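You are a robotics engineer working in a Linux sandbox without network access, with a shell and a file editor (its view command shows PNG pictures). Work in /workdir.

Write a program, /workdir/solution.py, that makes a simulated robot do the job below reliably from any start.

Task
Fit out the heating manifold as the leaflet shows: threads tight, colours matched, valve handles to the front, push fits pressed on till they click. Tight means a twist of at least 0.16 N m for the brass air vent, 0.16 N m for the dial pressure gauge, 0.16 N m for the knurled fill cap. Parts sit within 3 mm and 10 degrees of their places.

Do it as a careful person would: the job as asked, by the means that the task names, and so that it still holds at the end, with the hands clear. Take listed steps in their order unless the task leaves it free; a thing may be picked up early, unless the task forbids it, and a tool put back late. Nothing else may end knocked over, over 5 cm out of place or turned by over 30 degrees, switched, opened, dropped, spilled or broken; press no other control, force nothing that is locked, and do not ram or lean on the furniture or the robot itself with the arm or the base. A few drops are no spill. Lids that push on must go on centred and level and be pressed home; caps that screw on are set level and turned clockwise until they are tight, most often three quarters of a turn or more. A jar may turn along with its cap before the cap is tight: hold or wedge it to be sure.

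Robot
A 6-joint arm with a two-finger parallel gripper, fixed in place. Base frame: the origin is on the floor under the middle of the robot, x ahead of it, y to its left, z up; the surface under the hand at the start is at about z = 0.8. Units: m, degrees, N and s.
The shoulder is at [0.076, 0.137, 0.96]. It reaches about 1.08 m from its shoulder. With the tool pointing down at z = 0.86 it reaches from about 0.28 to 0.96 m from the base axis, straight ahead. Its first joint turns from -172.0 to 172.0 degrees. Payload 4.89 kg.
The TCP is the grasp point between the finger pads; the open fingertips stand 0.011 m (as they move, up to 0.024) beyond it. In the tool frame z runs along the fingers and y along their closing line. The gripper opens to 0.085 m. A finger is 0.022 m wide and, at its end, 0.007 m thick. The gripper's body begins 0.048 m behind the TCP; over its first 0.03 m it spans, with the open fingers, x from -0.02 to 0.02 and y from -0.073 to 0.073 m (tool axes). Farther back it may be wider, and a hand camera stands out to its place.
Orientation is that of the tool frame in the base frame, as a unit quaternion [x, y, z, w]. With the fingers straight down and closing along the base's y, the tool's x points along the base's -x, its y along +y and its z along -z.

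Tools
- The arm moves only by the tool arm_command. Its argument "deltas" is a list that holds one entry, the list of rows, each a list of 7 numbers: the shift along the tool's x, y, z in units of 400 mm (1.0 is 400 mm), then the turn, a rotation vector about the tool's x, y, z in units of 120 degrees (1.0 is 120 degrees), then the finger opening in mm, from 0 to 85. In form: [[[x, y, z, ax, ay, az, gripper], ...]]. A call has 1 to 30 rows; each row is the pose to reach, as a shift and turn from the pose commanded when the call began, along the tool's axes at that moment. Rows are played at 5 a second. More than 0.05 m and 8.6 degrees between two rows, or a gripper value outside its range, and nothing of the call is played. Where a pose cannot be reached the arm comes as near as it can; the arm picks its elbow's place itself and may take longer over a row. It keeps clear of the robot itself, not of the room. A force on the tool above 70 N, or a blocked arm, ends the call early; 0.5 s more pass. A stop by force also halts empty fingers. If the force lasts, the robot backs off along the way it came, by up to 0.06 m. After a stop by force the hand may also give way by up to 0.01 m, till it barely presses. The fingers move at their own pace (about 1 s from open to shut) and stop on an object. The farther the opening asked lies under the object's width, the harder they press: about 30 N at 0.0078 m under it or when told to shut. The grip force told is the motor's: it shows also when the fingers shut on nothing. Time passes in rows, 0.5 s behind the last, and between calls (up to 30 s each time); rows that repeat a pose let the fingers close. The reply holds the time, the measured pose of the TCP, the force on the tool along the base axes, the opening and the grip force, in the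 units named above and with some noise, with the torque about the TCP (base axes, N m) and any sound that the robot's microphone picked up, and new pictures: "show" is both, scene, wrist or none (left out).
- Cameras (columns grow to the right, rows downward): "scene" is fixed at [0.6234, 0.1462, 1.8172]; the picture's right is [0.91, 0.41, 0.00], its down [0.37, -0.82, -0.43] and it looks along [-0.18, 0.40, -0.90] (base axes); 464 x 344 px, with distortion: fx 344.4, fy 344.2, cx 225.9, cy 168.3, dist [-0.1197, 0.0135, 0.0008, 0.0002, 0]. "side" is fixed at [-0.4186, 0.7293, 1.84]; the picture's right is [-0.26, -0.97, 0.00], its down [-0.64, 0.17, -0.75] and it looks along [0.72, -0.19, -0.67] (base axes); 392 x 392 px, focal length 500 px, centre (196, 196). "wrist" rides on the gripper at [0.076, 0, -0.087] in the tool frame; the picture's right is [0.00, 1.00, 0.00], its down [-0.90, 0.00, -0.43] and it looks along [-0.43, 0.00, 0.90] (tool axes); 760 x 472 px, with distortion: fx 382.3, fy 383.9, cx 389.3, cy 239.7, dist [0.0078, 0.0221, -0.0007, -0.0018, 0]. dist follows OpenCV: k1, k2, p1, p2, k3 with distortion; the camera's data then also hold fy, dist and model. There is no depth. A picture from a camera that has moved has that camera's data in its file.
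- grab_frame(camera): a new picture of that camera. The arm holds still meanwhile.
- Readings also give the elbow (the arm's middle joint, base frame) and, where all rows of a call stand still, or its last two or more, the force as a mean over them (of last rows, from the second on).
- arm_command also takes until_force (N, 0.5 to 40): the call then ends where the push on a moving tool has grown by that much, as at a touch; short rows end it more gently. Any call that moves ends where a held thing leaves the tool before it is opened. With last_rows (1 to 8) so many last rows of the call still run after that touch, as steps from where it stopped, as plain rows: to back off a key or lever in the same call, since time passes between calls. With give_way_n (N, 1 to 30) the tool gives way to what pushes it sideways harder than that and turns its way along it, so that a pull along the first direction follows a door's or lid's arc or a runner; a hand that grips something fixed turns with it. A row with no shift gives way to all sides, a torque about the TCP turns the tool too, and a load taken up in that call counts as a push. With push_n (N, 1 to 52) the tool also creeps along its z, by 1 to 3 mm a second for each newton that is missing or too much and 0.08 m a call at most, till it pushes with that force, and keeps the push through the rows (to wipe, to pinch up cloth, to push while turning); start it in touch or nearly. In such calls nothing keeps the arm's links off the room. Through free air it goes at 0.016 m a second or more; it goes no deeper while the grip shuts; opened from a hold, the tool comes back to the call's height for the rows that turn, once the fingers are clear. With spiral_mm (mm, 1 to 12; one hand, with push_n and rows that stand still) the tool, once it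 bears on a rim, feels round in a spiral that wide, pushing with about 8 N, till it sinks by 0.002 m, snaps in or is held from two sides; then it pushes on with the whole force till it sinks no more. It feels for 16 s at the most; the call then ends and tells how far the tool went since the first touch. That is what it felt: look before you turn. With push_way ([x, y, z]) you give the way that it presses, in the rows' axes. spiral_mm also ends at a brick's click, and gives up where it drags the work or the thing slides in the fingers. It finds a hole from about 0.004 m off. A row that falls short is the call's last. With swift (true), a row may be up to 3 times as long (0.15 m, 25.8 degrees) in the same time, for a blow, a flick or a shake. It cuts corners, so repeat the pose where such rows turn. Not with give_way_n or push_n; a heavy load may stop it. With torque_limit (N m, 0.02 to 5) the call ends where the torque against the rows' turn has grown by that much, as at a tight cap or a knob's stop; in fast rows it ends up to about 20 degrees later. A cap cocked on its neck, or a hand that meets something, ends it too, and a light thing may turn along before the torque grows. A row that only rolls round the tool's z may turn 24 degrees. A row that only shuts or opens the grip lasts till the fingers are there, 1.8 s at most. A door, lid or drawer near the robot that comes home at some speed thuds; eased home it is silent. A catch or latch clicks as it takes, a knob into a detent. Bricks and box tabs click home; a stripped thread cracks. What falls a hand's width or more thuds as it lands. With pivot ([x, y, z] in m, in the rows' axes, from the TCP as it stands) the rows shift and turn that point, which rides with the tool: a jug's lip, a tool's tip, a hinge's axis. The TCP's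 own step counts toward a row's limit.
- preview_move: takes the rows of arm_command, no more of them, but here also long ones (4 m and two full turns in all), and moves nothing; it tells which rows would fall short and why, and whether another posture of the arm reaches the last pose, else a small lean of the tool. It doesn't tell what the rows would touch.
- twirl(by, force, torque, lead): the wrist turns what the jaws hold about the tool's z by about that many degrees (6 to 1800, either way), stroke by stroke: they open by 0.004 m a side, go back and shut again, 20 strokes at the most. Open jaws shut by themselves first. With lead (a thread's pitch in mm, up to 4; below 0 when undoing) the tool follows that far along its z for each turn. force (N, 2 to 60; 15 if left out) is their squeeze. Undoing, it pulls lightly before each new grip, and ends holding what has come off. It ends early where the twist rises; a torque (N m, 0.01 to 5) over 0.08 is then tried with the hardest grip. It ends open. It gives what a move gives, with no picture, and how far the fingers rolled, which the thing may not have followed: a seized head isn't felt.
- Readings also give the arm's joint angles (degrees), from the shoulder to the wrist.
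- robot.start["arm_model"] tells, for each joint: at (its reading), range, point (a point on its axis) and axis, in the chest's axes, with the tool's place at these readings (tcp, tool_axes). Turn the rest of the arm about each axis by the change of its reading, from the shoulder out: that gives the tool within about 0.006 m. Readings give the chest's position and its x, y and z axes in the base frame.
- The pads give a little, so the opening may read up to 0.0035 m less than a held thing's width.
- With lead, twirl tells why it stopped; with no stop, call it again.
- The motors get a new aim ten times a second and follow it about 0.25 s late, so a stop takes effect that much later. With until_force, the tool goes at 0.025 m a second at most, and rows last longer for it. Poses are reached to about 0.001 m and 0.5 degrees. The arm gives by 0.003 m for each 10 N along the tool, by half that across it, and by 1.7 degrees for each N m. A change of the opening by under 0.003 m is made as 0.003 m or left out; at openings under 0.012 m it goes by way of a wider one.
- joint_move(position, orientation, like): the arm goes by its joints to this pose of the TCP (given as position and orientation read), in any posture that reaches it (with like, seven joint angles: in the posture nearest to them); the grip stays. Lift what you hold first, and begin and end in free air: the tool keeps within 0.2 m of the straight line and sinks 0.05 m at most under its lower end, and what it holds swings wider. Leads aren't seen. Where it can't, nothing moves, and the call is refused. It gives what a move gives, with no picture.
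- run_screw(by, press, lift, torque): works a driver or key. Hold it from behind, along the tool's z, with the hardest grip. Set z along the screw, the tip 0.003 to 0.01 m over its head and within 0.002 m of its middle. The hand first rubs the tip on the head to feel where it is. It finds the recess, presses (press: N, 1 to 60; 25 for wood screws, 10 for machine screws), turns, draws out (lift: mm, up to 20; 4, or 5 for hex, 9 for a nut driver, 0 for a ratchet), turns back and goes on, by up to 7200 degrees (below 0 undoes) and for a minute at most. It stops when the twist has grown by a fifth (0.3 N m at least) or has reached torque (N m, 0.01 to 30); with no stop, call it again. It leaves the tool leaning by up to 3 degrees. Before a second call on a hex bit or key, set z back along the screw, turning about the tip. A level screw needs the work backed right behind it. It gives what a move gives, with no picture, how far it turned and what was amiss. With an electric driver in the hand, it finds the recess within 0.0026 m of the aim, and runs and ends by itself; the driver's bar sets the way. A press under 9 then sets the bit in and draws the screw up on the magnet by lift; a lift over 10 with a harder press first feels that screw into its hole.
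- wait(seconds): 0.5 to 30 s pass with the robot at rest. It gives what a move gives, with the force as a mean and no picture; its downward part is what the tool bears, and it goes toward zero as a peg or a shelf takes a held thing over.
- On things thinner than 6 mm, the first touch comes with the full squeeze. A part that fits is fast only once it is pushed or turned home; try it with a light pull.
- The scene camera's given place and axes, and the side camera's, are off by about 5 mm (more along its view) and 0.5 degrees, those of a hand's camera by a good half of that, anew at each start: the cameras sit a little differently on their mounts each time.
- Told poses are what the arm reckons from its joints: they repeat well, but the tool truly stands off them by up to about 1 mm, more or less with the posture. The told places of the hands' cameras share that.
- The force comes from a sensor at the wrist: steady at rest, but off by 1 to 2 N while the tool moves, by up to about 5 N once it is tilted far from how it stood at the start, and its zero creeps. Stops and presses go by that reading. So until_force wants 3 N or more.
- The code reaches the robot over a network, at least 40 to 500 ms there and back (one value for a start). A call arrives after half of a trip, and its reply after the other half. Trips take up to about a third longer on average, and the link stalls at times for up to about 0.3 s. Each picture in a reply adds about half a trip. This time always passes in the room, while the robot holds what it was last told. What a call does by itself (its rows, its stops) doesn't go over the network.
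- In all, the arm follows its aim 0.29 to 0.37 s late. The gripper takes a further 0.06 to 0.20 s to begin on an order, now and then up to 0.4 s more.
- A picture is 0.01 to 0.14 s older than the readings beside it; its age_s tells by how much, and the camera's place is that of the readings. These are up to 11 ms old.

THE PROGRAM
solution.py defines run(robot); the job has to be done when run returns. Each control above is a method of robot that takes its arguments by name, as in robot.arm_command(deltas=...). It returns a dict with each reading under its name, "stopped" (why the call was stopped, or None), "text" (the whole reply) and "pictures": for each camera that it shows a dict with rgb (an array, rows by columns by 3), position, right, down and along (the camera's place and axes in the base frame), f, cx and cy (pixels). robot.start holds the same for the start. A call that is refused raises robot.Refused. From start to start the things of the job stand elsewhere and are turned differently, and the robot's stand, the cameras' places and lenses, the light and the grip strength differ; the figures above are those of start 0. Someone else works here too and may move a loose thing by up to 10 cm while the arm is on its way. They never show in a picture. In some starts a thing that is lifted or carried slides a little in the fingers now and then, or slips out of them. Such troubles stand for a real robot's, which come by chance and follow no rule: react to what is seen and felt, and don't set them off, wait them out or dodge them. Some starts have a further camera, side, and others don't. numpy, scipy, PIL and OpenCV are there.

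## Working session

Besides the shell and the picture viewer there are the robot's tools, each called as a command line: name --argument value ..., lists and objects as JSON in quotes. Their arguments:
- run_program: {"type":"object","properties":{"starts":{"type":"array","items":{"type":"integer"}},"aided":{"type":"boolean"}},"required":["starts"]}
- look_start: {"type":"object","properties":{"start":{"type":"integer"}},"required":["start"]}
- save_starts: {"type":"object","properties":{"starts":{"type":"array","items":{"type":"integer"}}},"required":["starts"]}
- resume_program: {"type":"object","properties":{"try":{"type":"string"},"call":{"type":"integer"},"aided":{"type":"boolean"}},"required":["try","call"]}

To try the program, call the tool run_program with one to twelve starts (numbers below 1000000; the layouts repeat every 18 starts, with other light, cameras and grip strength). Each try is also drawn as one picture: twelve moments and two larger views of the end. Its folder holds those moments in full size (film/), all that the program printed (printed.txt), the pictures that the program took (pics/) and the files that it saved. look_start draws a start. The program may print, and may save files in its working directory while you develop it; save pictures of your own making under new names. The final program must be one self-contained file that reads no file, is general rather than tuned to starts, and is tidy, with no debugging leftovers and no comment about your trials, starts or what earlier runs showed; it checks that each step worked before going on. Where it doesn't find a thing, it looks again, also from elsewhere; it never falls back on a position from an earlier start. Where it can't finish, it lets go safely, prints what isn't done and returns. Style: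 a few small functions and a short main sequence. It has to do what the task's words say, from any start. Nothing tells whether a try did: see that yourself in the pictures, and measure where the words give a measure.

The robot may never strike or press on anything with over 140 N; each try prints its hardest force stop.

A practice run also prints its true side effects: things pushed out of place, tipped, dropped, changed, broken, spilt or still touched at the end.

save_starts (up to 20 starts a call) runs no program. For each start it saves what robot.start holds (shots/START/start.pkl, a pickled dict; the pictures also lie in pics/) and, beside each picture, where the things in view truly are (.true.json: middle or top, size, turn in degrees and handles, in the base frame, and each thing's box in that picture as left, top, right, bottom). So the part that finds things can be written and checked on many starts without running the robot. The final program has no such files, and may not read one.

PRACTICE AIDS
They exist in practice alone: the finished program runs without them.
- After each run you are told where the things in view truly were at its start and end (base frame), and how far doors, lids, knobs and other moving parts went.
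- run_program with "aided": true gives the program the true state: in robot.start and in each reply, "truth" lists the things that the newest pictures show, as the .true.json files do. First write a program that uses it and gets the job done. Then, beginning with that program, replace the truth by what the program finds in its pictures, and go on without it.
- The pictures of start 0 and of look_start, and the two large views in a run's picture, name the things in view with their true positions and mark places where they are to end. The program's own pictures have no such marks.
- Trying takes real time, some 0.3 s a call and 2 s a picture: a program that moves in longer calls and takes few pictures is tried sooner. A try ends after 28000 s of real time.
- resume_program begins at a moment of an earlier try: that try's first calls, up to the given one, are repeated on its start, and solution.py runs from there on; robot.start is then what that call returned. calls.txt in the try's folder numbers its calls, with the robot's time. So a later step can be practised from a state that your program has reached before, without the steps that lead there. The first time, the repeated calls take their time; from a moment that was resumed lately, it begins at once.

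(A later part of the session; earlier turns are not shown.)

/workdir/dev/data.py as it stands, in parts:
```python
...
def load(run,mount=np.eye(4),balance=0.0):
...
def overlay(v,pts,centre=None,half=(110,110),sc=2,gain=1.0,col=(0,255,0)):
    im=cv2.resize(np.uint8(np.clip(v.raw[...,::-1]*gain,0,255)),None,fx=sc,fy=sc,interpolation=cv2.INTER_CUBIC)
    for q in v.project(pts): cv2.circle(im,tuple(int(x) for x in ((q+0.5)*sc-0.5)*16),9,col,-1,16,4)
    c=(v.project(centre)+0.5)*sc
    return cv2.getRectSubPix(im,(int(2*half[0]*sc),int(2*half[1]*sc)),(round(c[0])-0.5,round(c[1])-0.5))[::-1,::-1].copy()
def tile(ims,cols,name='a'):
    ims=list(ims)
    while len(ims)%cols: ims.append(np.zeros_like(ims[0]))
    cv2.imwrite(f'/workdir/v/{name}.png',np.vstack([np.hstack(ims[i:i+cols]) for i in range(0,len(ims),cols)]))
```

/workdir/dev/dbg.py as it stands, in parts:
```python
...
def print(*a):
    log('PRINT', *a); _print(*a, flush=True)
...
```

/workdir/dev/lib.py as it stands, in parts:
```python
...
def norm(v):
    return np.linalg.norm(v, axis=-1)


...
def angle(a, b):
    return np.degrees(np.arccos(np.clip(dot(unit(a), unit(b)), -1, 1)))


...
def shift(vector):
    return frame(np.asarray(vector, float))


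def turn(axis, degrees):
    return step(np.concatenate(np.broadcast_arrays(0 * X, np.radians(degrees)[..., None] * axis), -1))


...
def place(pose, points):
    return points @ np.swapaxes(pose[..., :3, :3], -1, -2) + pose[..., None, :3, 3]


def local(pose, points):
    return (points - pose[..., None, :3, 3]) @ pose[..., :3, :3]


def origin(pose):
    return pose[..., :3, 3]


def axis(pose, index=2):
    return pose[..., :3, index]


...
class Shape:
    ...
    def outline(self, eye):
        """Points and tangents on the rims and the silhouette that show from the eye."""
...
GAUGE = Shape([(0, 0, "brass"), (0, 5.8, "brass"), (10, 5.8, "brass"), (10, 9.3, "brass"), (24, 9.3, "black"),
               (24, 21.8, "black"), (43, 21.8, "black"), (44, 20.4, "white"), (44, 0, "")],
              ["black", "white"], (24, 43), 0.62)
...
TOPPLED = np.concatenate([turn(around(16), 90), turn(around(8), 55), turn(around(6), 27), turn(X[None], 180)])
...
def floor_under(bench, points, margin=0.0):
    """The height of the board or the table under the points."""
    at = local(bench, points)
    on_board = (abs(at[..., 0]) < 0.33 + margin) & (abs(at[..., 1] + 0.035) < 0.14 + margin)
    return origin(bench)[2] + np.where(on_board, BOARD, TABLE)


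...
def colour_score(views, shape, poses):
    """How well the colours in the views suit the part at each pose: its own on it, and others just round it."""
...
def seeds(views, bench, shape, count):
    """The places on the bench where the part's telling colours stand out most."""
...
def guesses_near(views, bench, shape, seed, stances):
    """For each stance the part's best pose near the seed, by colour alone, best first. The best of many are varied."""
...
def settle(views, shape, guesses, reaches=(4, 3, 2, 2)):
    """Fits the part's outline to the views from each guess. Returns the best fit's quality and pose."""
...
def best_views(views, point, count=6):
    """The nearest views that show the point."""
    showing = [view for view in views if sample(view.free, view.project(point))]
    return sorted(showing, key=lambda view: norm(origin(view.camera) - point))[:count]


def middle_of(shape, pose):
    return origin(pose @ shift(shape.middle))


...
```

```bash
cd /workdir; sed -e "s/stopped in row \([0-9]*\): the force on the tool changed[^\"]*\"/F\1\"/" runs/009_start1/log.txt | cut -c1-230 | grep -v "before\|let_go\|set_in\|valve\|tail" | head -90
```

```text
   0.0 #0 find_manifold  cpu 0
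  34.2 #14 survey  cpu 7
  81.7       air vent mid [-160.3 -169.9    7.5] axis [0.98, 0.16, -0.06] | off truth [ 0.9  2.4 -2.5] tilt 93/90 yaw -35.0
  81.7       pressure gauge mid [ 62.1 -89.3  14.9] axis [-0.01, -0.01, 1.0] | off truth [ 1.2  2.2 -1.1] tilt 1/0 yaw 53.0
  81.7       fill cap mid [  71.6 -242.6   -8.1] axis [0.02, 0.02, 1.0] | off truth [ 2.1  0.3 -1. ] tilt 1/0 yaw 101.0
  81.7 #47 inspect air vent cpu 127
 122.8       settle 2 4 0.92
 122.8       settle 2 1 0.92
 122.8       mid [-161.  -170.8   11.9] axis [0.98, 0.18, -0.03] | off truth [0.2 1.4 2. ] tilt 92/90 yaw -35.0
 122.8 #52 plan air vent cpu 128
 122.8       lean 45 tip at [-4.5 -2.6 23.8] to_port True tool axis at goal [-0.0, 0.71, -0.71]
 122.8 #52 pick air vent cpu 131
 131.6       settle 1 1 0.83
 131.6       settle 3 1 0.83
 137.4     #57 {'until_force': 4} tcp [-152.7 -173.3   22.7] roll 54 {'force': [-3.2, 3.8, -0.1], 'gripper_width': 0.0409, 'grasp_force': 0.1}
 141.0       width 31.5 grip 28
 145.7 #60 check_hold air vent cpu 131
 146.7       change [ 0.7  0.5  0.   0.9 -1.7  0. ] width 31.5
 146.7       after  mid [-145.4   -0.5  126.5] axis [0.0, 0.03, 1.0] | off truth [ 0.  -2.1 -0.5] tilt 2/2 yaw -158.0
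 150.1     #63 {'until_force': 5} tcp [-145.2  -11.7  103.9] roll 3 {'stopped': "F6", 'force': [0.2, -0.3, 2.6], 'gripper_width': 0.0315, 'grasp_force': 27.7}
 159.1     #64 {'push_n': 8, 'spiral_mm': 4, 'push_way': [0.7301644388499271, 0.0048272692761093805, 0.683254410677536]} tcp [-145.2  -14.4   99.2] roll 3 {'stopped': 'stopped in row 2: it sank and bears again, or is held from two
 162.2 #66 screw_tight air vent cpu 131
 170.0     #69 {'until_force': 4} tcp [-145.1   -0.7  121.5] roll -56 {'force': [-0.3, 0.1, 0.4], 'gripper_width': 0.0409, 'grasp_force': 0.2}
 213.5     #70 {'twirl': 1} tcp [-145.8    0.4  120.4] roll 124 {'force': [0.2, -0.1, 0.1], 'gripper_width': 0.0476, 'grasp_force': 0.1, 'fingers rolled': 720.0, 'strokes': 5}
 273.5     #71 {'twirl': 1} tcp [-145.6    0.1  118.5] roll 60 {'stopped': 'the twist at the wrist rose to the torque asked for', 'force': [-0.3, 0.2, -0.5], 'gripper_width': 0.0476, 'grasp_force': 0.1, 'fingers rolled': 670.0, 's
 274.9 #72 verify air vent cpu 132
 285.5       settle 2 2 0.78
 285.5 PRINT    verify air vent 0.78 [-0.8  2.6  0.3  2.3  0.2 -0. ]
 285.5 #77 inspect pressure gauge cpu 132
 295.6       settle 2 4 0.80
 295.6       settle 2 1 0.82
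 295.6       mid [ 61.4 -91.   18.2] axis [-0.0, -0.0, 1.0] | off truth [0.6 0.5 2.2] tilt 0/0 yaw 53.0
 295.6 #82 plan pressure gauge cpu 133
 295.6       lean 0 tip at [ 0.   0.  25.6] to_port True tool axis at goal [-0.0, 0.0, -1.0]
 295.6 #82 pick pressure gauge cpu 136
 302.0       settle 1 1 1.28
 302.0       settle 3 1 0.82
 307.9     #87 {'until_force': 4} tcp [ 61.6 -91.3  45.5] roll -29 {'force': [-0.2, -0.2, 0.0], 'gripper_width': 0.0525, 'grasp_force': 0.1}
 312.7 PRINT pressure gauge: the fingers did not get hold of it
 312.7 #90 survey  cpu 136
 360.1       pressure gauge mid [456.3  16.7   3.2] axis [-0.33, -0.57, 0.75] | off truth [470.4 100.7  -7.7] tilt 41/57 yaw 47.0
 360.1       fill cap mid [  71.7 -242.6   -8.1] axis [-0.0, 0.01, 1.0] | off truth [ 1.9  0.3 -1. ] tilt 1/0 yaw 101.0
 360.1 #123 inspect pressure gauge cpu 254
 406.0       settle 2 4 0.58
 406.0       settle 2 6 0.68
 406.0       settle 2 1 0.64
 406.0       mid [430.4  -9.1   5.6] axis [0.16, -0.1, 0.98] | off truth [444.4  74.8  -5.3] tilt 11/57 yaw 47.0
 406.0 #128 plan pressure gauge cpu 255
 406.0       lean 0 tip at [ 0.   0.  29.6] to_port True tool axis at goal [-0.0, 0.0, -1.0]
 406.0 #128 pick pressure gauge cpu 257
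 416.1       settle 1 1 0.48
 416.1       settle 3 1 0.58
 421.9     #133 {'until_force': 4} tcp [435.5 -12.4  37.2] roll 65 {'force': [-1.2, 1.1, 0.5], 'gripper_width': 0.0525, 'grasp_force': 0.3}
 426.9 PRINT pressure gauge: the fingers did not get hold of it
 426.9 #136 survey  cpu 258
 475.6       pressure gauge mid [459.4  24.1   1. ] axis [-0.33, -0.67, 0.66] | off truth [473.5 108.1 -10. ] tilt 48/57 yaw 47.0
 475.6       fill cap mid [  71.9 -242.7   -8. ] axis [0.01, 0.04, 1.0] | off truth [ 2.   0.2 -0.9] tilt 2/0 yaw 101.0
 475.6 #169 inspect pressure gauge cpu 380
 519.9       settle 2 4 0.51
 519.9       settle 2 7 0.62
 519.9       settle 2 1 0.62
 519.9       mid [441.7   4.2   7.3] axis [0.09, -0.29, 0.95] | off truth [455.8  88.2  -3.6] tilt 17/57 yaw 47.0
 519.9 #174 plan pressure gauge cpu 380
 519.9       lean 0 tip at [ 0.   0.  33.6] to_port True tool axis at goal [-0.0, 0.0, -1.0]
 519.9 #174 pick pressure gauge cpu 382
 527.8       settle 1 1 -0.06
 527.8 PRINT pressure gauge: it has moved
 527.8 #176 survey  cpu 382
 579.2       pressure gauge mid [454.8  15.    3.1] axis [-0.32, -0.57, 0.76] | off truth [468.8  99.   -7.8] tilt 40/57 yaw 47.0
 579.2       fill cap mid [  71.8 -242.6   -7.9] axis [0.03, 0.01, 1.0] | off truth [ 1.9  0.3 -0.8] tilt 2/0 yaw 101.0
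 579.2 #209 inspect fill cap cpu 500
 621.6       settle 2 4 1.10
 621.6       settle 2 1 1.10
 621.6       mid [  72.3 -242.4   -7. ] axis [-0.0, -0.0, 1.0] | off truth [2.5 0.5 0. ] tilt 0/0 yaw 101.0
 621.6 #214 plan fill cap cpu 500
 621.6       lean 0 tip at [0.  0.  2.6] to_port True tool axis at goal [-0.0, 0.0, -1.0]
 621.6 #214 pick fill cap cpu 501
 628.8       settle 1 1 1.26
 628.8       settle 3 1 1.00
 634.8     #219 {'until_force': 4} tcp [  72.5 -242.2   11.6] roll 76 {'force': [-0.5, -0.2, -0.2], 'gripper_width': 0.0357, 'grasp_force': 0.1}
 638.8       width 26.9 grip 28
 643.2 #222 check_hold fill cap cpu 501
 644.2       change [-0.   0.2  0.5  0.   0.5  0. ] width 26.9
 644.2       after  mid [145.4   0.4 106.3] axis [-0.0, -0.01, 1.0] | off truth [0.5 2.  0.3] tilt 1/0 yaw -162.0
 647.8     #225 {'until_force': 5} tcp [144.4   0.3  89.1] roll -19 {'stopped': "F8", 'force': [-0.7, 0.1, 0.0], 'gripper_width': 0.0269, 'grasp_force': 28.1}
 650.8 #227 screw_tight fill cap cpu 501
 657.1     #230 {'until_force': 4} tcp [145.3   0.3  91.8] roll -65 {'force': [-0.7, -0.4, -0.3], 'gripper_width': 0.0357, 'grasp_force': 0.1}
 699.1     #231 {'twirl': 1} tcp [144.   -1.2  88. ] roll 116 {'force': [-0.2, -0.3, -0.4], 'gripper_width': 0.0392, 'grasp_force': 0.1, 'fingers rolled': 720.0, 'strokes': 5}
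 734.6     #232 {'twirl': 1} tcp [144.6  -1.8  86.5] roll 52 {'stopped': 'the twist at the wrist rose to the torque asked for', 'force': [-0.4, -0.8, -0.3], 'gripper_width': 0.0395, 'grasp_force': 0.1, 'fingers rolled': 348.0, 'st
 736.2 #233 verify fill cap cpu 501
```

```bash
cd /workdir; cat dev/mos.py; cat dev/data.py; ls runs/009_start1 runs/009_start1/pics | head -40; python - <<'E'
import pickle
M=pickle.load(open('runs/009_start1/meta.pkl','rb'))
for i,m in enumerate(M[:52]):
    g=[t for t in (m['truth'] or []) if 'gauge' in t['name']]
    print(i,m['tag'],m['part'],m['call'],round(m['time']),[(t['centre'],t['tilt']) for t in g])
E
```

```text
import sys,cv2,numpy as np
# usage: mos.py out cols scale rot files...
out,cols,sc,rot=sys.argv[1],int(sys.argv[2]),float(sys.argv[3]),int(sys.argv[4])
ims=[]
for f in sys.argv[5:]:
    im=cv2.imread(f)
    if rot: im=im[::-1,::-1].copy()
    im=cv2.resize(im,None,fx=sc,fy=sc,interpolation=cv2.INTER_CUBIC if sc>1 else cv2.INTER_AREA)
    cv2.putText(im,f.split('/')[-1][:-4],(4,14),0,0.45,(0,255,0),1)
    ims.append(im)
h=max(i.shape[0] for i in ims);w=max(i.shape[1] for i in ims)
ims=[cv2.copyMakeBorder(i,0,h-i.shape[0],0,w-i.shape[1],0) for i in ims]
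while len(ims)%cols: ims.append(np.zeros_like(ims[0]))
cv2.imwrite(out,np.vstack([np.hstack(ims[i:i+cols]) for i in range(0,len(ims),cols)]))
from lib import *
import pickle,json,glob,os,time
def load(run,mount=np.eye(4),balance=0.0):
    d='/workdir/runs/'+run
    meta=pickle.load(open(d+'/meta.pkl','rb'))
    F=sorted(glob.glob(d+'/pics/*_wrist.png'),key=lambda f:int(os.path.basename(f).split('_')[0]))[1:]
    out=[]
    for m,f in zip(meta,F):
        p=json.load(open(f[:-4]+'.json')); assert abs(np.array(p['position'])-m['pos']).max()<1e-3,(f,)
        p['rgb']=cv2.imread(f)[...,::-1].copy()
        v=View(p,m.get('mount',mount),m.get('balance',balance),m['tool'],m['opening']); v.tag=m['tag']; v.file=f; v.meta=m; v.raw=p['rgb']; out.append(v)
    return out
RUNS=['007_start14']+['008_start%d'%i for i in (3,5,7,9,10,12,13,22)]
def things(run): return pickle.load(open(f'/workdir/runs/{run}/things.pkl','rb'))
def calibrated(run):
    bench,mount=pickle.load(open(f'/workdir/runs/{run}/cal.pkl','rb'))
    V=load(run,mount); b=board_tone([v for v in V if v.tag=='cal'],bench)
    for v in V: v.tones-=b
    return V,bench
def yaw(T): return np.degrees(np.arctan2(T[1,0],T[0,0]))
np.set_printoptions(precision=3,suppress=True,linewidth=200)
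def overlay(v,pts,centre=None,half=(110,110),sc=2,gain=1.0,col=(0,255,0)):
    im=cv2.resize(np.uint8(np.clip(v.raw[...,::-1]*gain,0,255)),None,fx=sc,fy=sc,interpolation=cv2.INTER_CUBIC)
    for q in v.project(pts): cv2.circle(im,tuple(int(x) for x in ((q+0.5)*sc-0.5)*16),9,col,-1,16,4)
    c=(v.project(centre)+0.5)*sc
    return cv2.getRectSubPix(im,(int(2*half[0]*sc),int(2*half[1]*sc)),(round(c[0])-0.5,round(c[1])-0.5))[::-1,::-1].copy()
def tile(ims,cols,name='a'):
    ims=list(ims)
    while len(ims)%cols: ims.append(np.zeros_like(ims[0]))
    cv2.imwrite(f'/workdir/v/{name}.png',np.vstack([np.hstack(ims[i:i+cols]) for i in range(0,len(ims),cols)]))
runs/009_start1:
calls.txt
film
film.png
log.txt
meta.pkl
pics
printed.txt
solution.py
survey123.pkl
survey169.pkl
survey209.pkl
survey47.pkl

runs/009_start1/pics:
000_scene.json
000_scene.png
000_side.json
000_side.png
000_wrist.json
000_wrist.png
003_wrist.json
003_wrist.png
005_wrist.json
005_wrist.png
008_wrist.json
008_wrist.png
010_wrist.json
010_wrist.png
013_wrist.json
013_wrist.png
015_wrist.json
015_wrist.png
018_wrist.json
018_wrist.png
022_wrist.json
022_wrist.png
025_wrist.json
025_wrist.png
027_wrist.json
0 find_manifold None 2 10 [([0.507, 0.419, 0.831], 0)]
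1 find_manifold None 4 12 [([0.507, 0.419, 0.831], 0)]
2 find_manifold None 6 16 [([0.507, 0.419, 0.831], 0)]
3 find_manifold None 8 20 [([0.507, 0.419, 0.831], 0)]
4 find_manifold None 10 25 [([0.507, 0.419, 0.831], 0)]
5 find_manifold None 12 30 [([0.507, 0.419, 0.831], 0)]
6 find_manifold None 14 34 [([0.507, 0.419, 0.831], 0)]
7 survey None 17 43 [([0.507, 0.419, 0.831], 0)]
8 survey None 19 45 [([0.507, 0.419, 0.831], 0)]
9 survey None 21 48 [([0.507, 0.419, 0.831], 0)]
10 survey None 23 50 [([0.507, 0.419, 0.831], 0)]
11 survey None 25 53 [([0.507, 0.419, 0.831], 0)]
12 survey None 27 55 [([0.507, 0.419, 0.831], 0)]
13 survey None 29 58 [([0.507, 0.419, 0.831], 0)]
14 survey None 31 61 [([0.507, 0.419, 0.831], 0)]
15 survey None 33 64 [([0.507, 0.419, 0.831], 0)]
16 survey None 35 66 [([0.507, 0.419, 0.831], 0)]
17 survey None 37 69 [([0.507, 0.419, 0.831], 0)]
18 survey None 39 71 [([0.507, 0.419, 0.831], 0)]
19 survey None 41 74 [([0.507, 0.419, 0.831], 0)]
20 survey None 43 76 [([0.507, 0.419, 0.831], 0)]
21 survey None 45 79 [([0.507, 0.419, 0.831], 0)]
22 survey None 47 82 [([0.507, 0.419, 0.831], 0)]
23 inspect air vent 50 118 [([0.507, 0.419, 0.831], 0)]
24 inspect air vent 52 123 [([0.507, 0.419, 0.831], 0)]
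25 pick air vent 54 132 [([0.507, 0.419, 0.831], 0)]
26 check_hold air vent 61 147 [([0.507, 0.419, 0.831], 0)]
27 verify air vent 75 281 [([0.507, 0.419, 0.831], 0)]
28 verify air vent 77 286 [([0.507, 0.419, 0.831], 0)]
29 inspect pressure gauge 80 290 [([0.507, 0.419, 0.831], 0)]
30 inspect pressure gauge 82 296 [([0.507, 0.419, 0.831], 0)]
31 pick pressure gauge 84 302 [([0.507, 0.419, 0.831], 0)]
32 survey pressure gauge 93 319 [([0.459, 0.477, 0.826], 57)]
33 survey pressure gauge 95 322 [([0.459, 0.477, 0.826], 57)]
34 survey pressure gauge 97 325 [([0.459, 0.477, 0.826], 57)]
35 survey pressure gauge 99 327 [([0.459, 0.477, 0.826], 57)]
36 survey pressure gauge 101 330 [([0.459, 0.477, 0.826], 57)]
37 survey pressure gauge 103 332 [([0.459, 0.477, 0.826], 57)]
38 survey pressure gauge 105 336 [([0.459, 0.477, 0.826], 57)]
39 survey pressure gauge 107 339 [([0.459, 0.477, 0.826], 57)]
40 survey pressure gauge 109 342 [([0.459, 0.477, 0.826], 57)]
41 survey pressure gauge 111 344 [([0.459, 0.477, 0.826], 57)]
42 survey pressure gauge 113 347 [([0.459, 0.477, 0.826], 57)]
43 survey pressure gauge 115 350 [([0.459, 0.477, 0.826], 57)]
44 survey pressure gauge 117 352 [([0.459, 0.477, 0.826], 57)]
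45 survey pressure gauge 119 355 [([0.459, 0.477, 0.826], 57)]
46 survey pressure gauge 121 358 [([0.459, 0.477, 0.826], 57)]
47 survey pressure gauge 123 360 [([0.459, 0.477, 0.826], 57)]
48 inspect pressure gauge 126 401 [([0.459, 0.477, 0.826], 57)]
49 inspect pressure gauge 128 406 [([0.459, 0.477, 0.826], 57)]
50 pick pressure gauge 130 416 [([0.459, 0.477, 0.826], 57)]
51 survey pressure gauge 139 435 [([0.459, 0.477, 0.826], 57)]
```

```bash
cd /workdir; ls runs/009_start1/pics/*wrist.png | sed -n '31,52p' | tr '\n' ' '; sed -n '83,92p' runs/009_start1/calls.txt | cut -c1-200; F=($(ls runs/009_start1/pics/*wrist.png)); python dev/mos.py v/a.png 2 1 1 ${F[32]} ${F[36]} ${F[45]} ${F[50]}
```

```text
runs/009_start1/pics/103_wrist.png runs/009_start1/pics/105_wrist.png runs/009_start1/pics/107_wrist.png runs/009_start1/pics/117_wrist.png runs/009_start1/pics/119_wrist.png runs/009_start1/pics/122_wrist.png runs/009_start1/pics/124_wrist.png runs/009_start1/pics/126_wrist.png runs/009_start1/pics/128_wrist.png runs/009_start1/pics/130_wrist.png runs/009_start1/pics/132_wrist.png runs/009_start1/pics/135_wrist.png runs/009_start1/pics/137_wrist.png runs/009_start1/pics/139_wrist.png runs/009_start1/pics/141_wrist.png runs/009_start1/pics/143_wrist.png runs/009_start1/pics/145_wrist.png runs/009_start1/pics/147_wrist.png runs/009_start1/pics/150_wrist.png runs/009_start1/pics/154_wrist.png runs/009_start1/pics/156_wrist.png runs/009_start1/pics/159_wrist.png 83 301.1 s arm_command
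84 302.0 s arm_command
85 304.0 s arm_command
86 305.2 s arm_command
87 307.9 s arm_command
88 309.5 s arm_command
89 311.1 s arm_command
90 312.7 s arm_command
91 314.6 s arm_command
92 318.3 s arm_command
```

View /workdir/v/a.png

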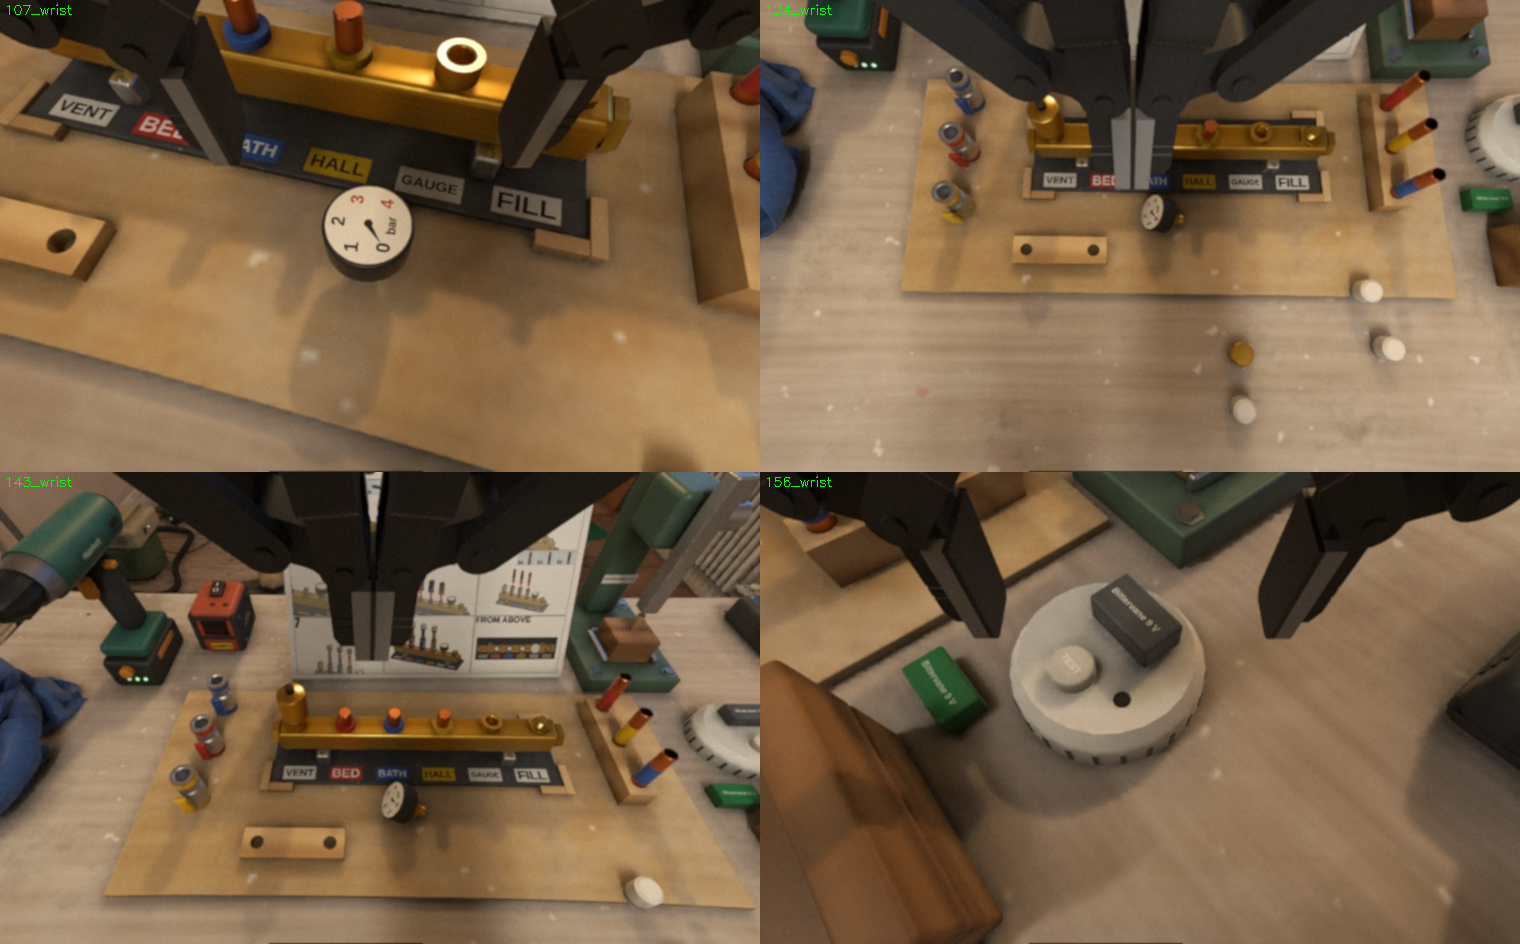

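```bash
cd /workdir/dev
cat > t1.py <<'E'
from data import *
V=load('009_start1'); V=V[32:48]; bench=V[0].meta['bench']
c=np.array([0.459,0.477,0.826])
S=seeds(V,bench,GAUGE,30)
for i,s in enumerate(S): print(i,local(bench,s[None])[0]*1e3,round(norm(s-c)*1e3))
for s in S:
    if norm(s-c)<0.04:
        near=best_views(V,s); t=time.time()
        sc,g=guesses_near(near,bench,GAUGE,s,TOPPLED); print(sc,len(g),time.time()-t)
        q,p=settle(near,GAUGE,g); print(q,middle_of(GAUGE,p),angle(axis(p),Z),time.time()-t)
E
OMP_NUM_THREADS=1 python t1.py
```

```text
0 [-374.   130.    15.3] 419
1 [-434.   130.    19.9] 471
2 [546.  154.   19.9] 609
3 [-18.  -94.   19.9] 14
4 [-138.   -34.    19.9] 134
5 [ 86.  -34.   19.9] 112
6 [-62.  -30.   19.9] 73
7 [-262.   202.    15.3] 379
8 [-450.   242.    19.9] 544
9 [ 214.  -174.    15.3] 245
10 [458.   10.   15.3] 481
11 [142.  -34.   19.9] 164
12 [-282.   274.    19.9] 447
13 [-322.   226.    19.9] 437
14 [366.  -90.   15.3] 380
15 [-470.  -138.    15.3] 459
16 [-158.   130.    15.3] 258
17 [-382.   210.    19.9] 471
18 [-446.   -30.    15.3] 435
19 [  2.  -30.   19.9] 57
20 [  70.  -298.    15.3] 230
21 [ 234.  -234.    15.3] 290
22 [-322.   198.    15.3] 418
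23 [158.  114.   19.9] 262
24 [ 14.  118.   19.9] 204
25 [390.   10.   15.3] 415
26 [-550.  -146.    19.9] 540
27 [ 62.  110.   19.9] 209
28 [334.   82.   19.9] 386
29 [-62.  114.   15.3] 204
0.33729113105288155 7 0.5395255088806152
0.19353164013781998 [0.463 0.466 0.831] 87.21430340589892 0.8806617259979248
```

```bash
cd /workdir/dev; cat > t1.py <<'E'
from data import *
V=load('009_start1'); V=V[32:48]; bench=V[0].meta['bench']
print([t for t in V[0].meta['truth'] if 'gauge' in t['name']])
c=np.array([0.459,0.477,0.826])
near=best_views(V,c)
res=[]
for az in range(0,360,20):
    g=shift(c)@turn(Z,az)@turn(Y,57)@shift(-GAUGE.middle)
    q,p=settle(near,GAUGE,[g]); res.append((q,p)); print(az,round(colour_score(near,GAUGE,g),2),round(q,2),round(colour_score(near,GAUGE,p),2),middle_of(GAUGE,p),round(angle(axis(p),Z)))
q,p=max(res,key=lambda r:r[0])
tile([overlay(v,place(p,GAUGE.outline(local(p,origin(v.camera)[None])[0])[0]),c,(40,40),5,1.4) for v in near],3)
print(place(p,GAUGE.skin)[:,2].min()-floor_under(bench,c))
E
OMP_NUM_THREADS=1 python t1.py
```

```text
[{'name': 'dial pressure gauge', 'centre': [0.459, 0.477, 0.826], 'size': [0.044, 0.044, 0.044], 'yaw': 47.0, 'tilt': 57, 'foot_top_z': [0.792, 0.86]}]
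0 -1.25 -0.22 -1.31 [0.46  0.478 0.827] 56
20 -1.2 -0.17 -1.16 [0.46  0.477 0.827] 57
40 -1.26 -0.2 -1.26 [0.461 0.477 0.825] 55
60 -1.18 -0.17 -1.15 [0.46  0.478 0.823] 57
80 -1.14 -0.17 -1.12 [0.458 0.477 0.823] 57
100 -0.76 0.04 -0.55 [0.461 0.479 0.821] 55
120 -0.38 0.47 -0.26 [0.46  0.478 0.824] 56
140 -0.26 0.45 -0.23 [0.46  0.478 0.824] 56
160 -0.65 -0.04 -0.62 [0.46  0.477 0.824] 53
180 -1.15 -0.18 -1.12 [0.459 0.477 0.827] 58
200 -1.51 -0.29 -1.48 [0.46  0.478 0.824] 55
220 -1.67 -0.32 -1.65 [0.458 0.478 0.825] 56
240 -1.74 -0.35 -1.7 [0.458 0.477 0.829] 60
260 -1.52 -0.35 -1.6 [0.46  0.478 0.825] 58
280 -1.3 -0.26 -1.24 [0.46  0.477 0.825] 57
300 -1.28 -0.22 -1.3 [0.46  0.477 0.824] 56
320 -1.16 -0.2 -1.14 [0.46  0.477 0.822] 58
340 -1.16 -0.23 -1.29 [0.459 0.477 0.826] 55
[-0.001]
```

View /workdir/v/a.png

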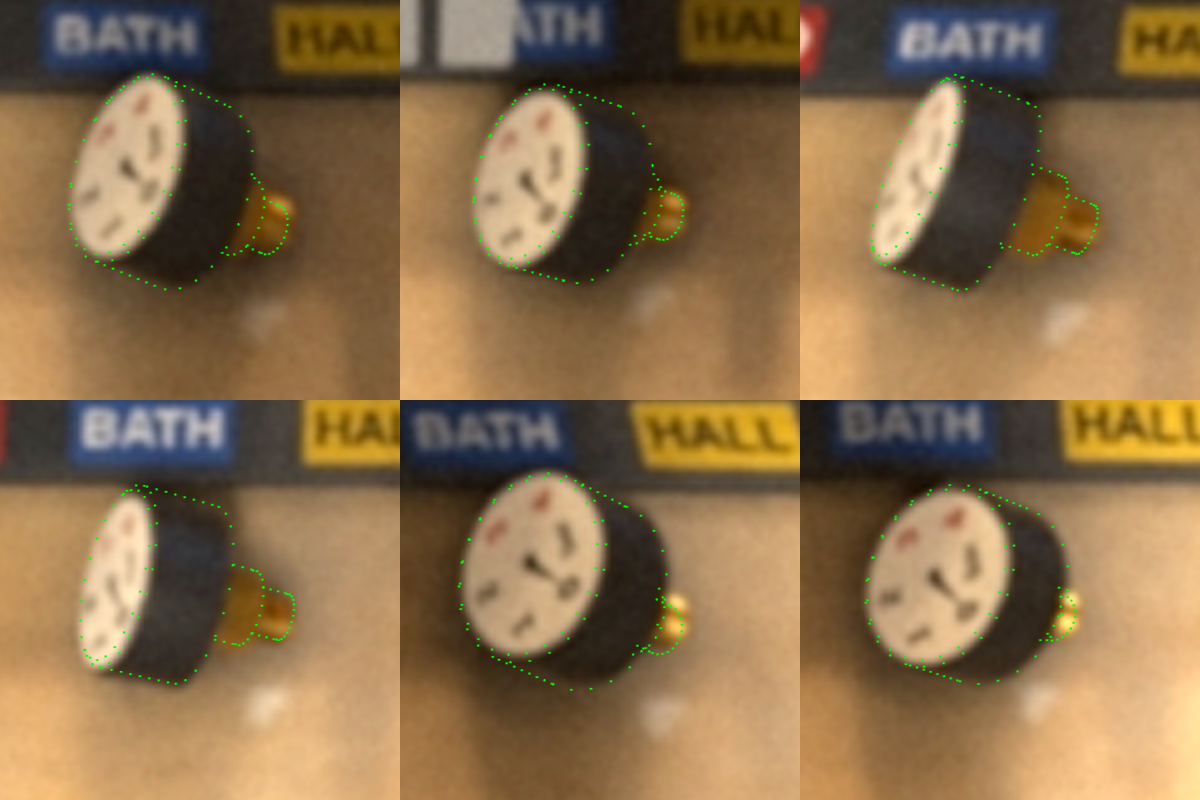

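save_starts --starts '[18,19,20,21,22,23,24,25,26,27,28,29,30,31,32,33,34,35,36,37]'

```text
shots/18: start.pkl, pics/000_scene.true.json, pics/000_wrist.true.json, pics/000_side.true.json
shots/19: start.pkl, pics/000_scene.true.json, pics/000_wrist.true.json, pics/000_side.true.json
shots/20: start.pkl, pics/000_scene.true.json, pics/000_wrist.true.json, pics/000_side.true.json
shots/21: start.pkl, pics/000_scene.true.json, pics/000_wrist.true.json, pics/000_side.true.json
shots/22: start.pkl, pics/000_scene.true.json, pics/000_wrist.true.json, pics/000_side.true.json
shots/23: start.pkl, pics/000_scene.true.json, pics/000_wrist.true.json, pics/000_side.true.json
shots/24: start.pkl, pics/000_scene.true.json, pics/000_wrist.true.json, pics/000_side.true.json
shots/25: start.pkl, pics/000_scene.true.json, pics/000_wrist.true.json, pics/000_side.true.json
shots/26: start.pkl, pics/000_scene.true.json, pics/000_wrist.true.json, pics/000_side.true.json
shots/27: start.pkl, pics/000_scene.true.json, pics/000_wrist.true.json, pics/000_side.true.json
shots/28: start.pkl, pics/000_scene.true.json, pics/000_wrist.true.json, pics/000_side.true.json
shots/29: start.pkl, pics/000_scene.true.json, pics/000_wrist.true.json, pics/000_side.true.json
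shots/30: start.pkl, pics/000_scene.true.json, pics/000_wrist.true.json, pics/000_side.true.json
shots/31: start.pkl, pics/000_scene.true.json, pics/000_wrist.true.json, pics/000_side.true.json
shots/32: start.pkl, pics/000_scene.true.json, pics/000_wrist.true.json, pics/000_side.true.json
shots/33: start.pkl, pics/000_scene.true.json, pics/000_wrist.true.json, pics/000_side.true.json
shots/34: start.pkl, pics/000_scene.true.json, pics/000_wrist.true.json, pics/000_side.true.json
shots/35: start.pkl, pics/000_scene.true.json, pics/000_wrist.true.json, pics/000_side.true.json
shots/36: start.pkl, pics/000_scene.true.json, pics/000_wrist.true.json, pics/000_side.true.json
shots/37: start.pkl, pics/000_scene.true.json, pics/000_wrist.true.json, pics/000_side.true.json
```

save_starts --starts '[38,39,40,41,42,43,44,45,46,47,48,49,50,51,52,53,54,55,56,57]'

```text
shots/38: start.pkl, pics/000_scene.true.json, pics/000_wrist.true.json, pics/000_side.true.json
shots/39: start.pkl, pics/000_scene.true.json, pics/000_wrist.true.json, pics/000_side.true.json
shots/40: start.pkl, pics/000_scene.true.json, pics/000_wrist.true.json, pics/000_side.true.json
shots/41: start.pkl, pics/000_scene.true.json, pics/000_wrist.true.json, pics/000_side.true.json
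shots/42: start.pkl, pics/000_scene.true.json, pics/000_wrist.true.json, pics/000_side.true.json
shots/43: start.pkl, pics/000_scene.true.json, pics/000_wrist.true.json, pics/000_side.true.json
shots/44: start.pkl, pics/000_scene.true.json, pics/000_wrist.true.json, pics/000_side.true.json
shots/45: start.pkl, pics/000_scene.true.json, pics/000_wrist.true.json, pics/000_side.true.json
shots/46: start.pkl, pics/000_scene.true.json, pics/000_wrist.true.json, pics/000_side.true.json
shots/47: start.pkl, pics/000_scene.true.json, pics/000_wrist.true.json, pics/000_side.true.json
shots/48: start.pkl, pics/000_scene.true.json, pics/000_wrist.true.json, pics/000_side.true.json
shots/49: start.pkl, pics/000_scene.true.json, pics/000_wrist.true.json, pics/000_side.true.json
shots/50: start.pkl, pics/000_scene.true.json, pics/000_wrist.true.json, pics/000_side.true.json
shots/51: start.pkl, pics/000_scene.true.json, pics/000_wrist.true.json, pics/000_side.true.json
shots/52: start.pkl, pics/000_scene.true.json, pics/000_wrist.true.json, pics/000_side.true.json
shots/53: start.pkl, pics/000_scene.true.json, pics/000_wrist.true.json, pics/000_side.true.json
shots/54: start.pkl, pics/000_scene.true.json, pics/000_wrist.true.json, pics/000_side.true.json
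shots/55: start.pkl, pics/000_scene.true.json, pics/000_wrist.true.json, pics/000_side.true.json
shots/56: start.pkl, pics/000_scene.true.json, pics/000_wrist.true.json, pics/000_side.true.json
shots/57: start.pkl, pics/000_scene.true.json, pics/000_wrist.true.json, pics/000_side.true.json
```

```bash
cd /workdir; grep "#236\|#373\|#495\|#152" runs/009_start8/log.txt | grep push_n | cut -c100-700; ls shots | tr '\n' ' '; ls shots/20 shots/20/pics; python -c "
import json;d=json.load(open('shots/20/pics/000_wrist.true.json'));print(type(d)); print(str(d)[:1500])"
```

```text
6024, 0.9999800118929238]} tcp [-87.2  -0.2 136.4] roll -96 {'stopped': 'stopped in row 2: it sank and bears again, or is held from two sides; the commanded pose is now the measured one', 'force': [0.6, 0.2, 0.6], 'gripper_width': 0.026, 'grasp_force': 33.0, 'the tool went since the first touch': [0.0, 0.0, -0.006]}
93, 0.9728802512650218]} tcp [-86.3  -4.7 178.2] roll 8 {'force': [0.3, 0.4, 7.6], 'gripper_width': 0.0143, 'grasp_force': 33.0, 'the tool went since the first touch': [0.0003, -0.0003, -0.0011]}
574, 0.9999960049299166]} tcp [ 29.9  -0.1 176.4] roll -1 {'force': [-0.9, 1.1, 7.4], 'gripper_width': 0.0143, 'grasp_force': 31.3, 'the tool went since the first touch': [0.0003, 0.0, -0.001]}
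0.9998639255672854]} tcp [ 30.2  -0.5 199.5] roll -2 {'stopped': 'stopped in row 2: it sank and bears again, or is held from two sides; the commanded pose is now the measured one', 'heard': 'snap', 'force': [-0.4, 0.1, 0.6], 'gripper_width': 0.0249, 'grasp_force': 30.6, 'the tool went since the first touch': [0.0001, -0.0003, -0.0008]}
0 1 10 11 12 13 14 15 16 17 18 19 2 20 21 22 23 24 25 26 27 28 29 3 30 31 32 33 34 35 36 37 38 39 4 40 41 42 43 44 45 46 47 48 49 5 50 51 52 53 54 55 56 57 6 7 8 9 shots/20:
pics
start.pkl

shots/20/pics:
000_scene.json
000_scene.png
000_scene.true.json
000_side.json
000_side.png
000_side.true.json
000_wrist.json
000_wrist.png
000_wrist.true.json
<class 'dict'>
{'time_s': 0.0, 'things': [{'name': 'brass air vent', 'centre': [0.305, 0.531, 0.816], 'size': [0.032, 0.032, 0.067], 'yaw': 51.0, 'tilt': 90, 'foot_top_z': [0.794, 0.838], 'box': [441, 236, 486, 281]}, {'name': 'dial pressure gauge', 'centre': [0.408, 0.544, 0.831], 'size': [0.044, 0.044, 0.044], 'yaw': 83.0, 'tilt': 0, 'foot_top_z': [0.809, 0.853], 'box': [452, 322, 490, 362]}, {'name': 'knurled fill cap', 'centre': [0.492, 0.339, 0.808], 'size': [0.027, 0.027, 0.017], 'yaw': 43.0, 'tilt': 0, 'foot_top_z': [0.8, 0.817], 'box': [305, 362, 326, 385]}, {'name': 'red push fit valve', 'centre': [0.443, 0.743, 0.839], 'size': [0.026, 0.038, 0.06], 'yaw': -45.0, 'tilt': 0, 'foot_top_z': [0.809, 0.869], 'box': [607, 341, 650, 390]}, {'name': 'blue push fit valve', 'centre': [0.493, 0.793, 0.839], 'size': [0.026, 0.038, 0.06], 'yaw': -45.0, 'tilt': 0, 'foot_top_z': [0.809, 0.869], 'box': [638, 369, 678, 420]}, {'name': 'yellow push fit valve', 'centre': [0.394, 0.694, 0.839], 'size': [0.026, 0.038, 0.06], 'yaw': -45.0, 'tilt': 0, 'foot_top_z': [0.809, 0.869], 'box': [573, 311, 619, 360]},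 {'name': 'red banded pipe tail', 'centre': [0.852, 0.421, 0.854], 'size': [0.015, 0.015, 0.09], 'yaw': -45.0, 'tilt': 0, 'foot_top_z': [0.809, 0.899]}, {'name': 'blue banded pipe tail', 'centre': [0.774, 0.343, 0.854], 'size': [0.015, 0.015, 0.09], 'yaw': -45.0, 'tilt': 0, 'foot_top_z': [0.809, 0.899]}, {'name': 'yellow banded pipe tail', 'centre': [0.813, 0.382, 0.854], 'size': [0.015, 0.015, 0.09
```

```bash
cd /workdir
python dev/mos.py v/a.png 6 0.4 1 $(for i in $(seq 18 53); do echo shots/$i/pics/000_wrist.png; done); cat dev/inst.py
```

```text
# instances with truth-based start poses, fitted on close-ups
from data import *
def shape_of(n):
    c=n.split()[0]
    return VENT if 'vent' in n else GAUGE if 'gauge' in n else FILL_CAP if 'fill' in n else CAP if 'cap' in n else valve(c) if 'valve' in n else tail(c) if 'tail' in n else None
def close_views(V,t):
    c=np.array(t['centre'])
    return [v for v in V if v.tag==t['name'] and norm(v.project(c)-v.centre)<40]
if __name__=='__main__':
    out={}
    for run in RUNS:
        V,bench=calibrated(run)
        for t in things(run)[1]:
            S=shape_of(t['name'])
            if S is None: continue
            c=np.array(t['centre']); cv=close_views(V,t)
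            sv=sorted([v for v in V if v.tag in('survey','cal') and sample(v.free,v.project(c))],key=lambda v:norm(origin(v.camera)-c))[:4]
            mid=np.array([0.006 if S.handle is not None else 0,0,S.length/2])
            if t['tilt']==0: H=[frame(c,-axis(bench,1))@shift(-mid)]
            else:
                H=[shift(c)@turn(Z,a)@turn(Y,t['tilt'])@turn(Z,r)@shift(-mid) for a in range(0,360,15) for r in ((90,-90) if S.handle else (0,))]
            sp=np.array([.005,.005,.005,.2,.2,.3 if S.handle else 1e-9])
            R=[fit(cv+sv[:2],S.outline,h,sp,[5,4,3]) for h in H]
            p=max(R,key=lambda r:r[2])[0]
            p,_,s=fit(cv+sv,S.outline,p,sp,[3,3,2,2])
            print(run,t['name'],len(cv),t['tilt'],'sup %.2f'%s,'tilt %.1f'%angle(axis(p),Z),(place(p,mid[None])[0]-c)*1e3,flush=True)
            out[run,t['name'],tuple(c)]=(p,t)
    pickle.dump(out,open('inst.pkl','wb'))
```

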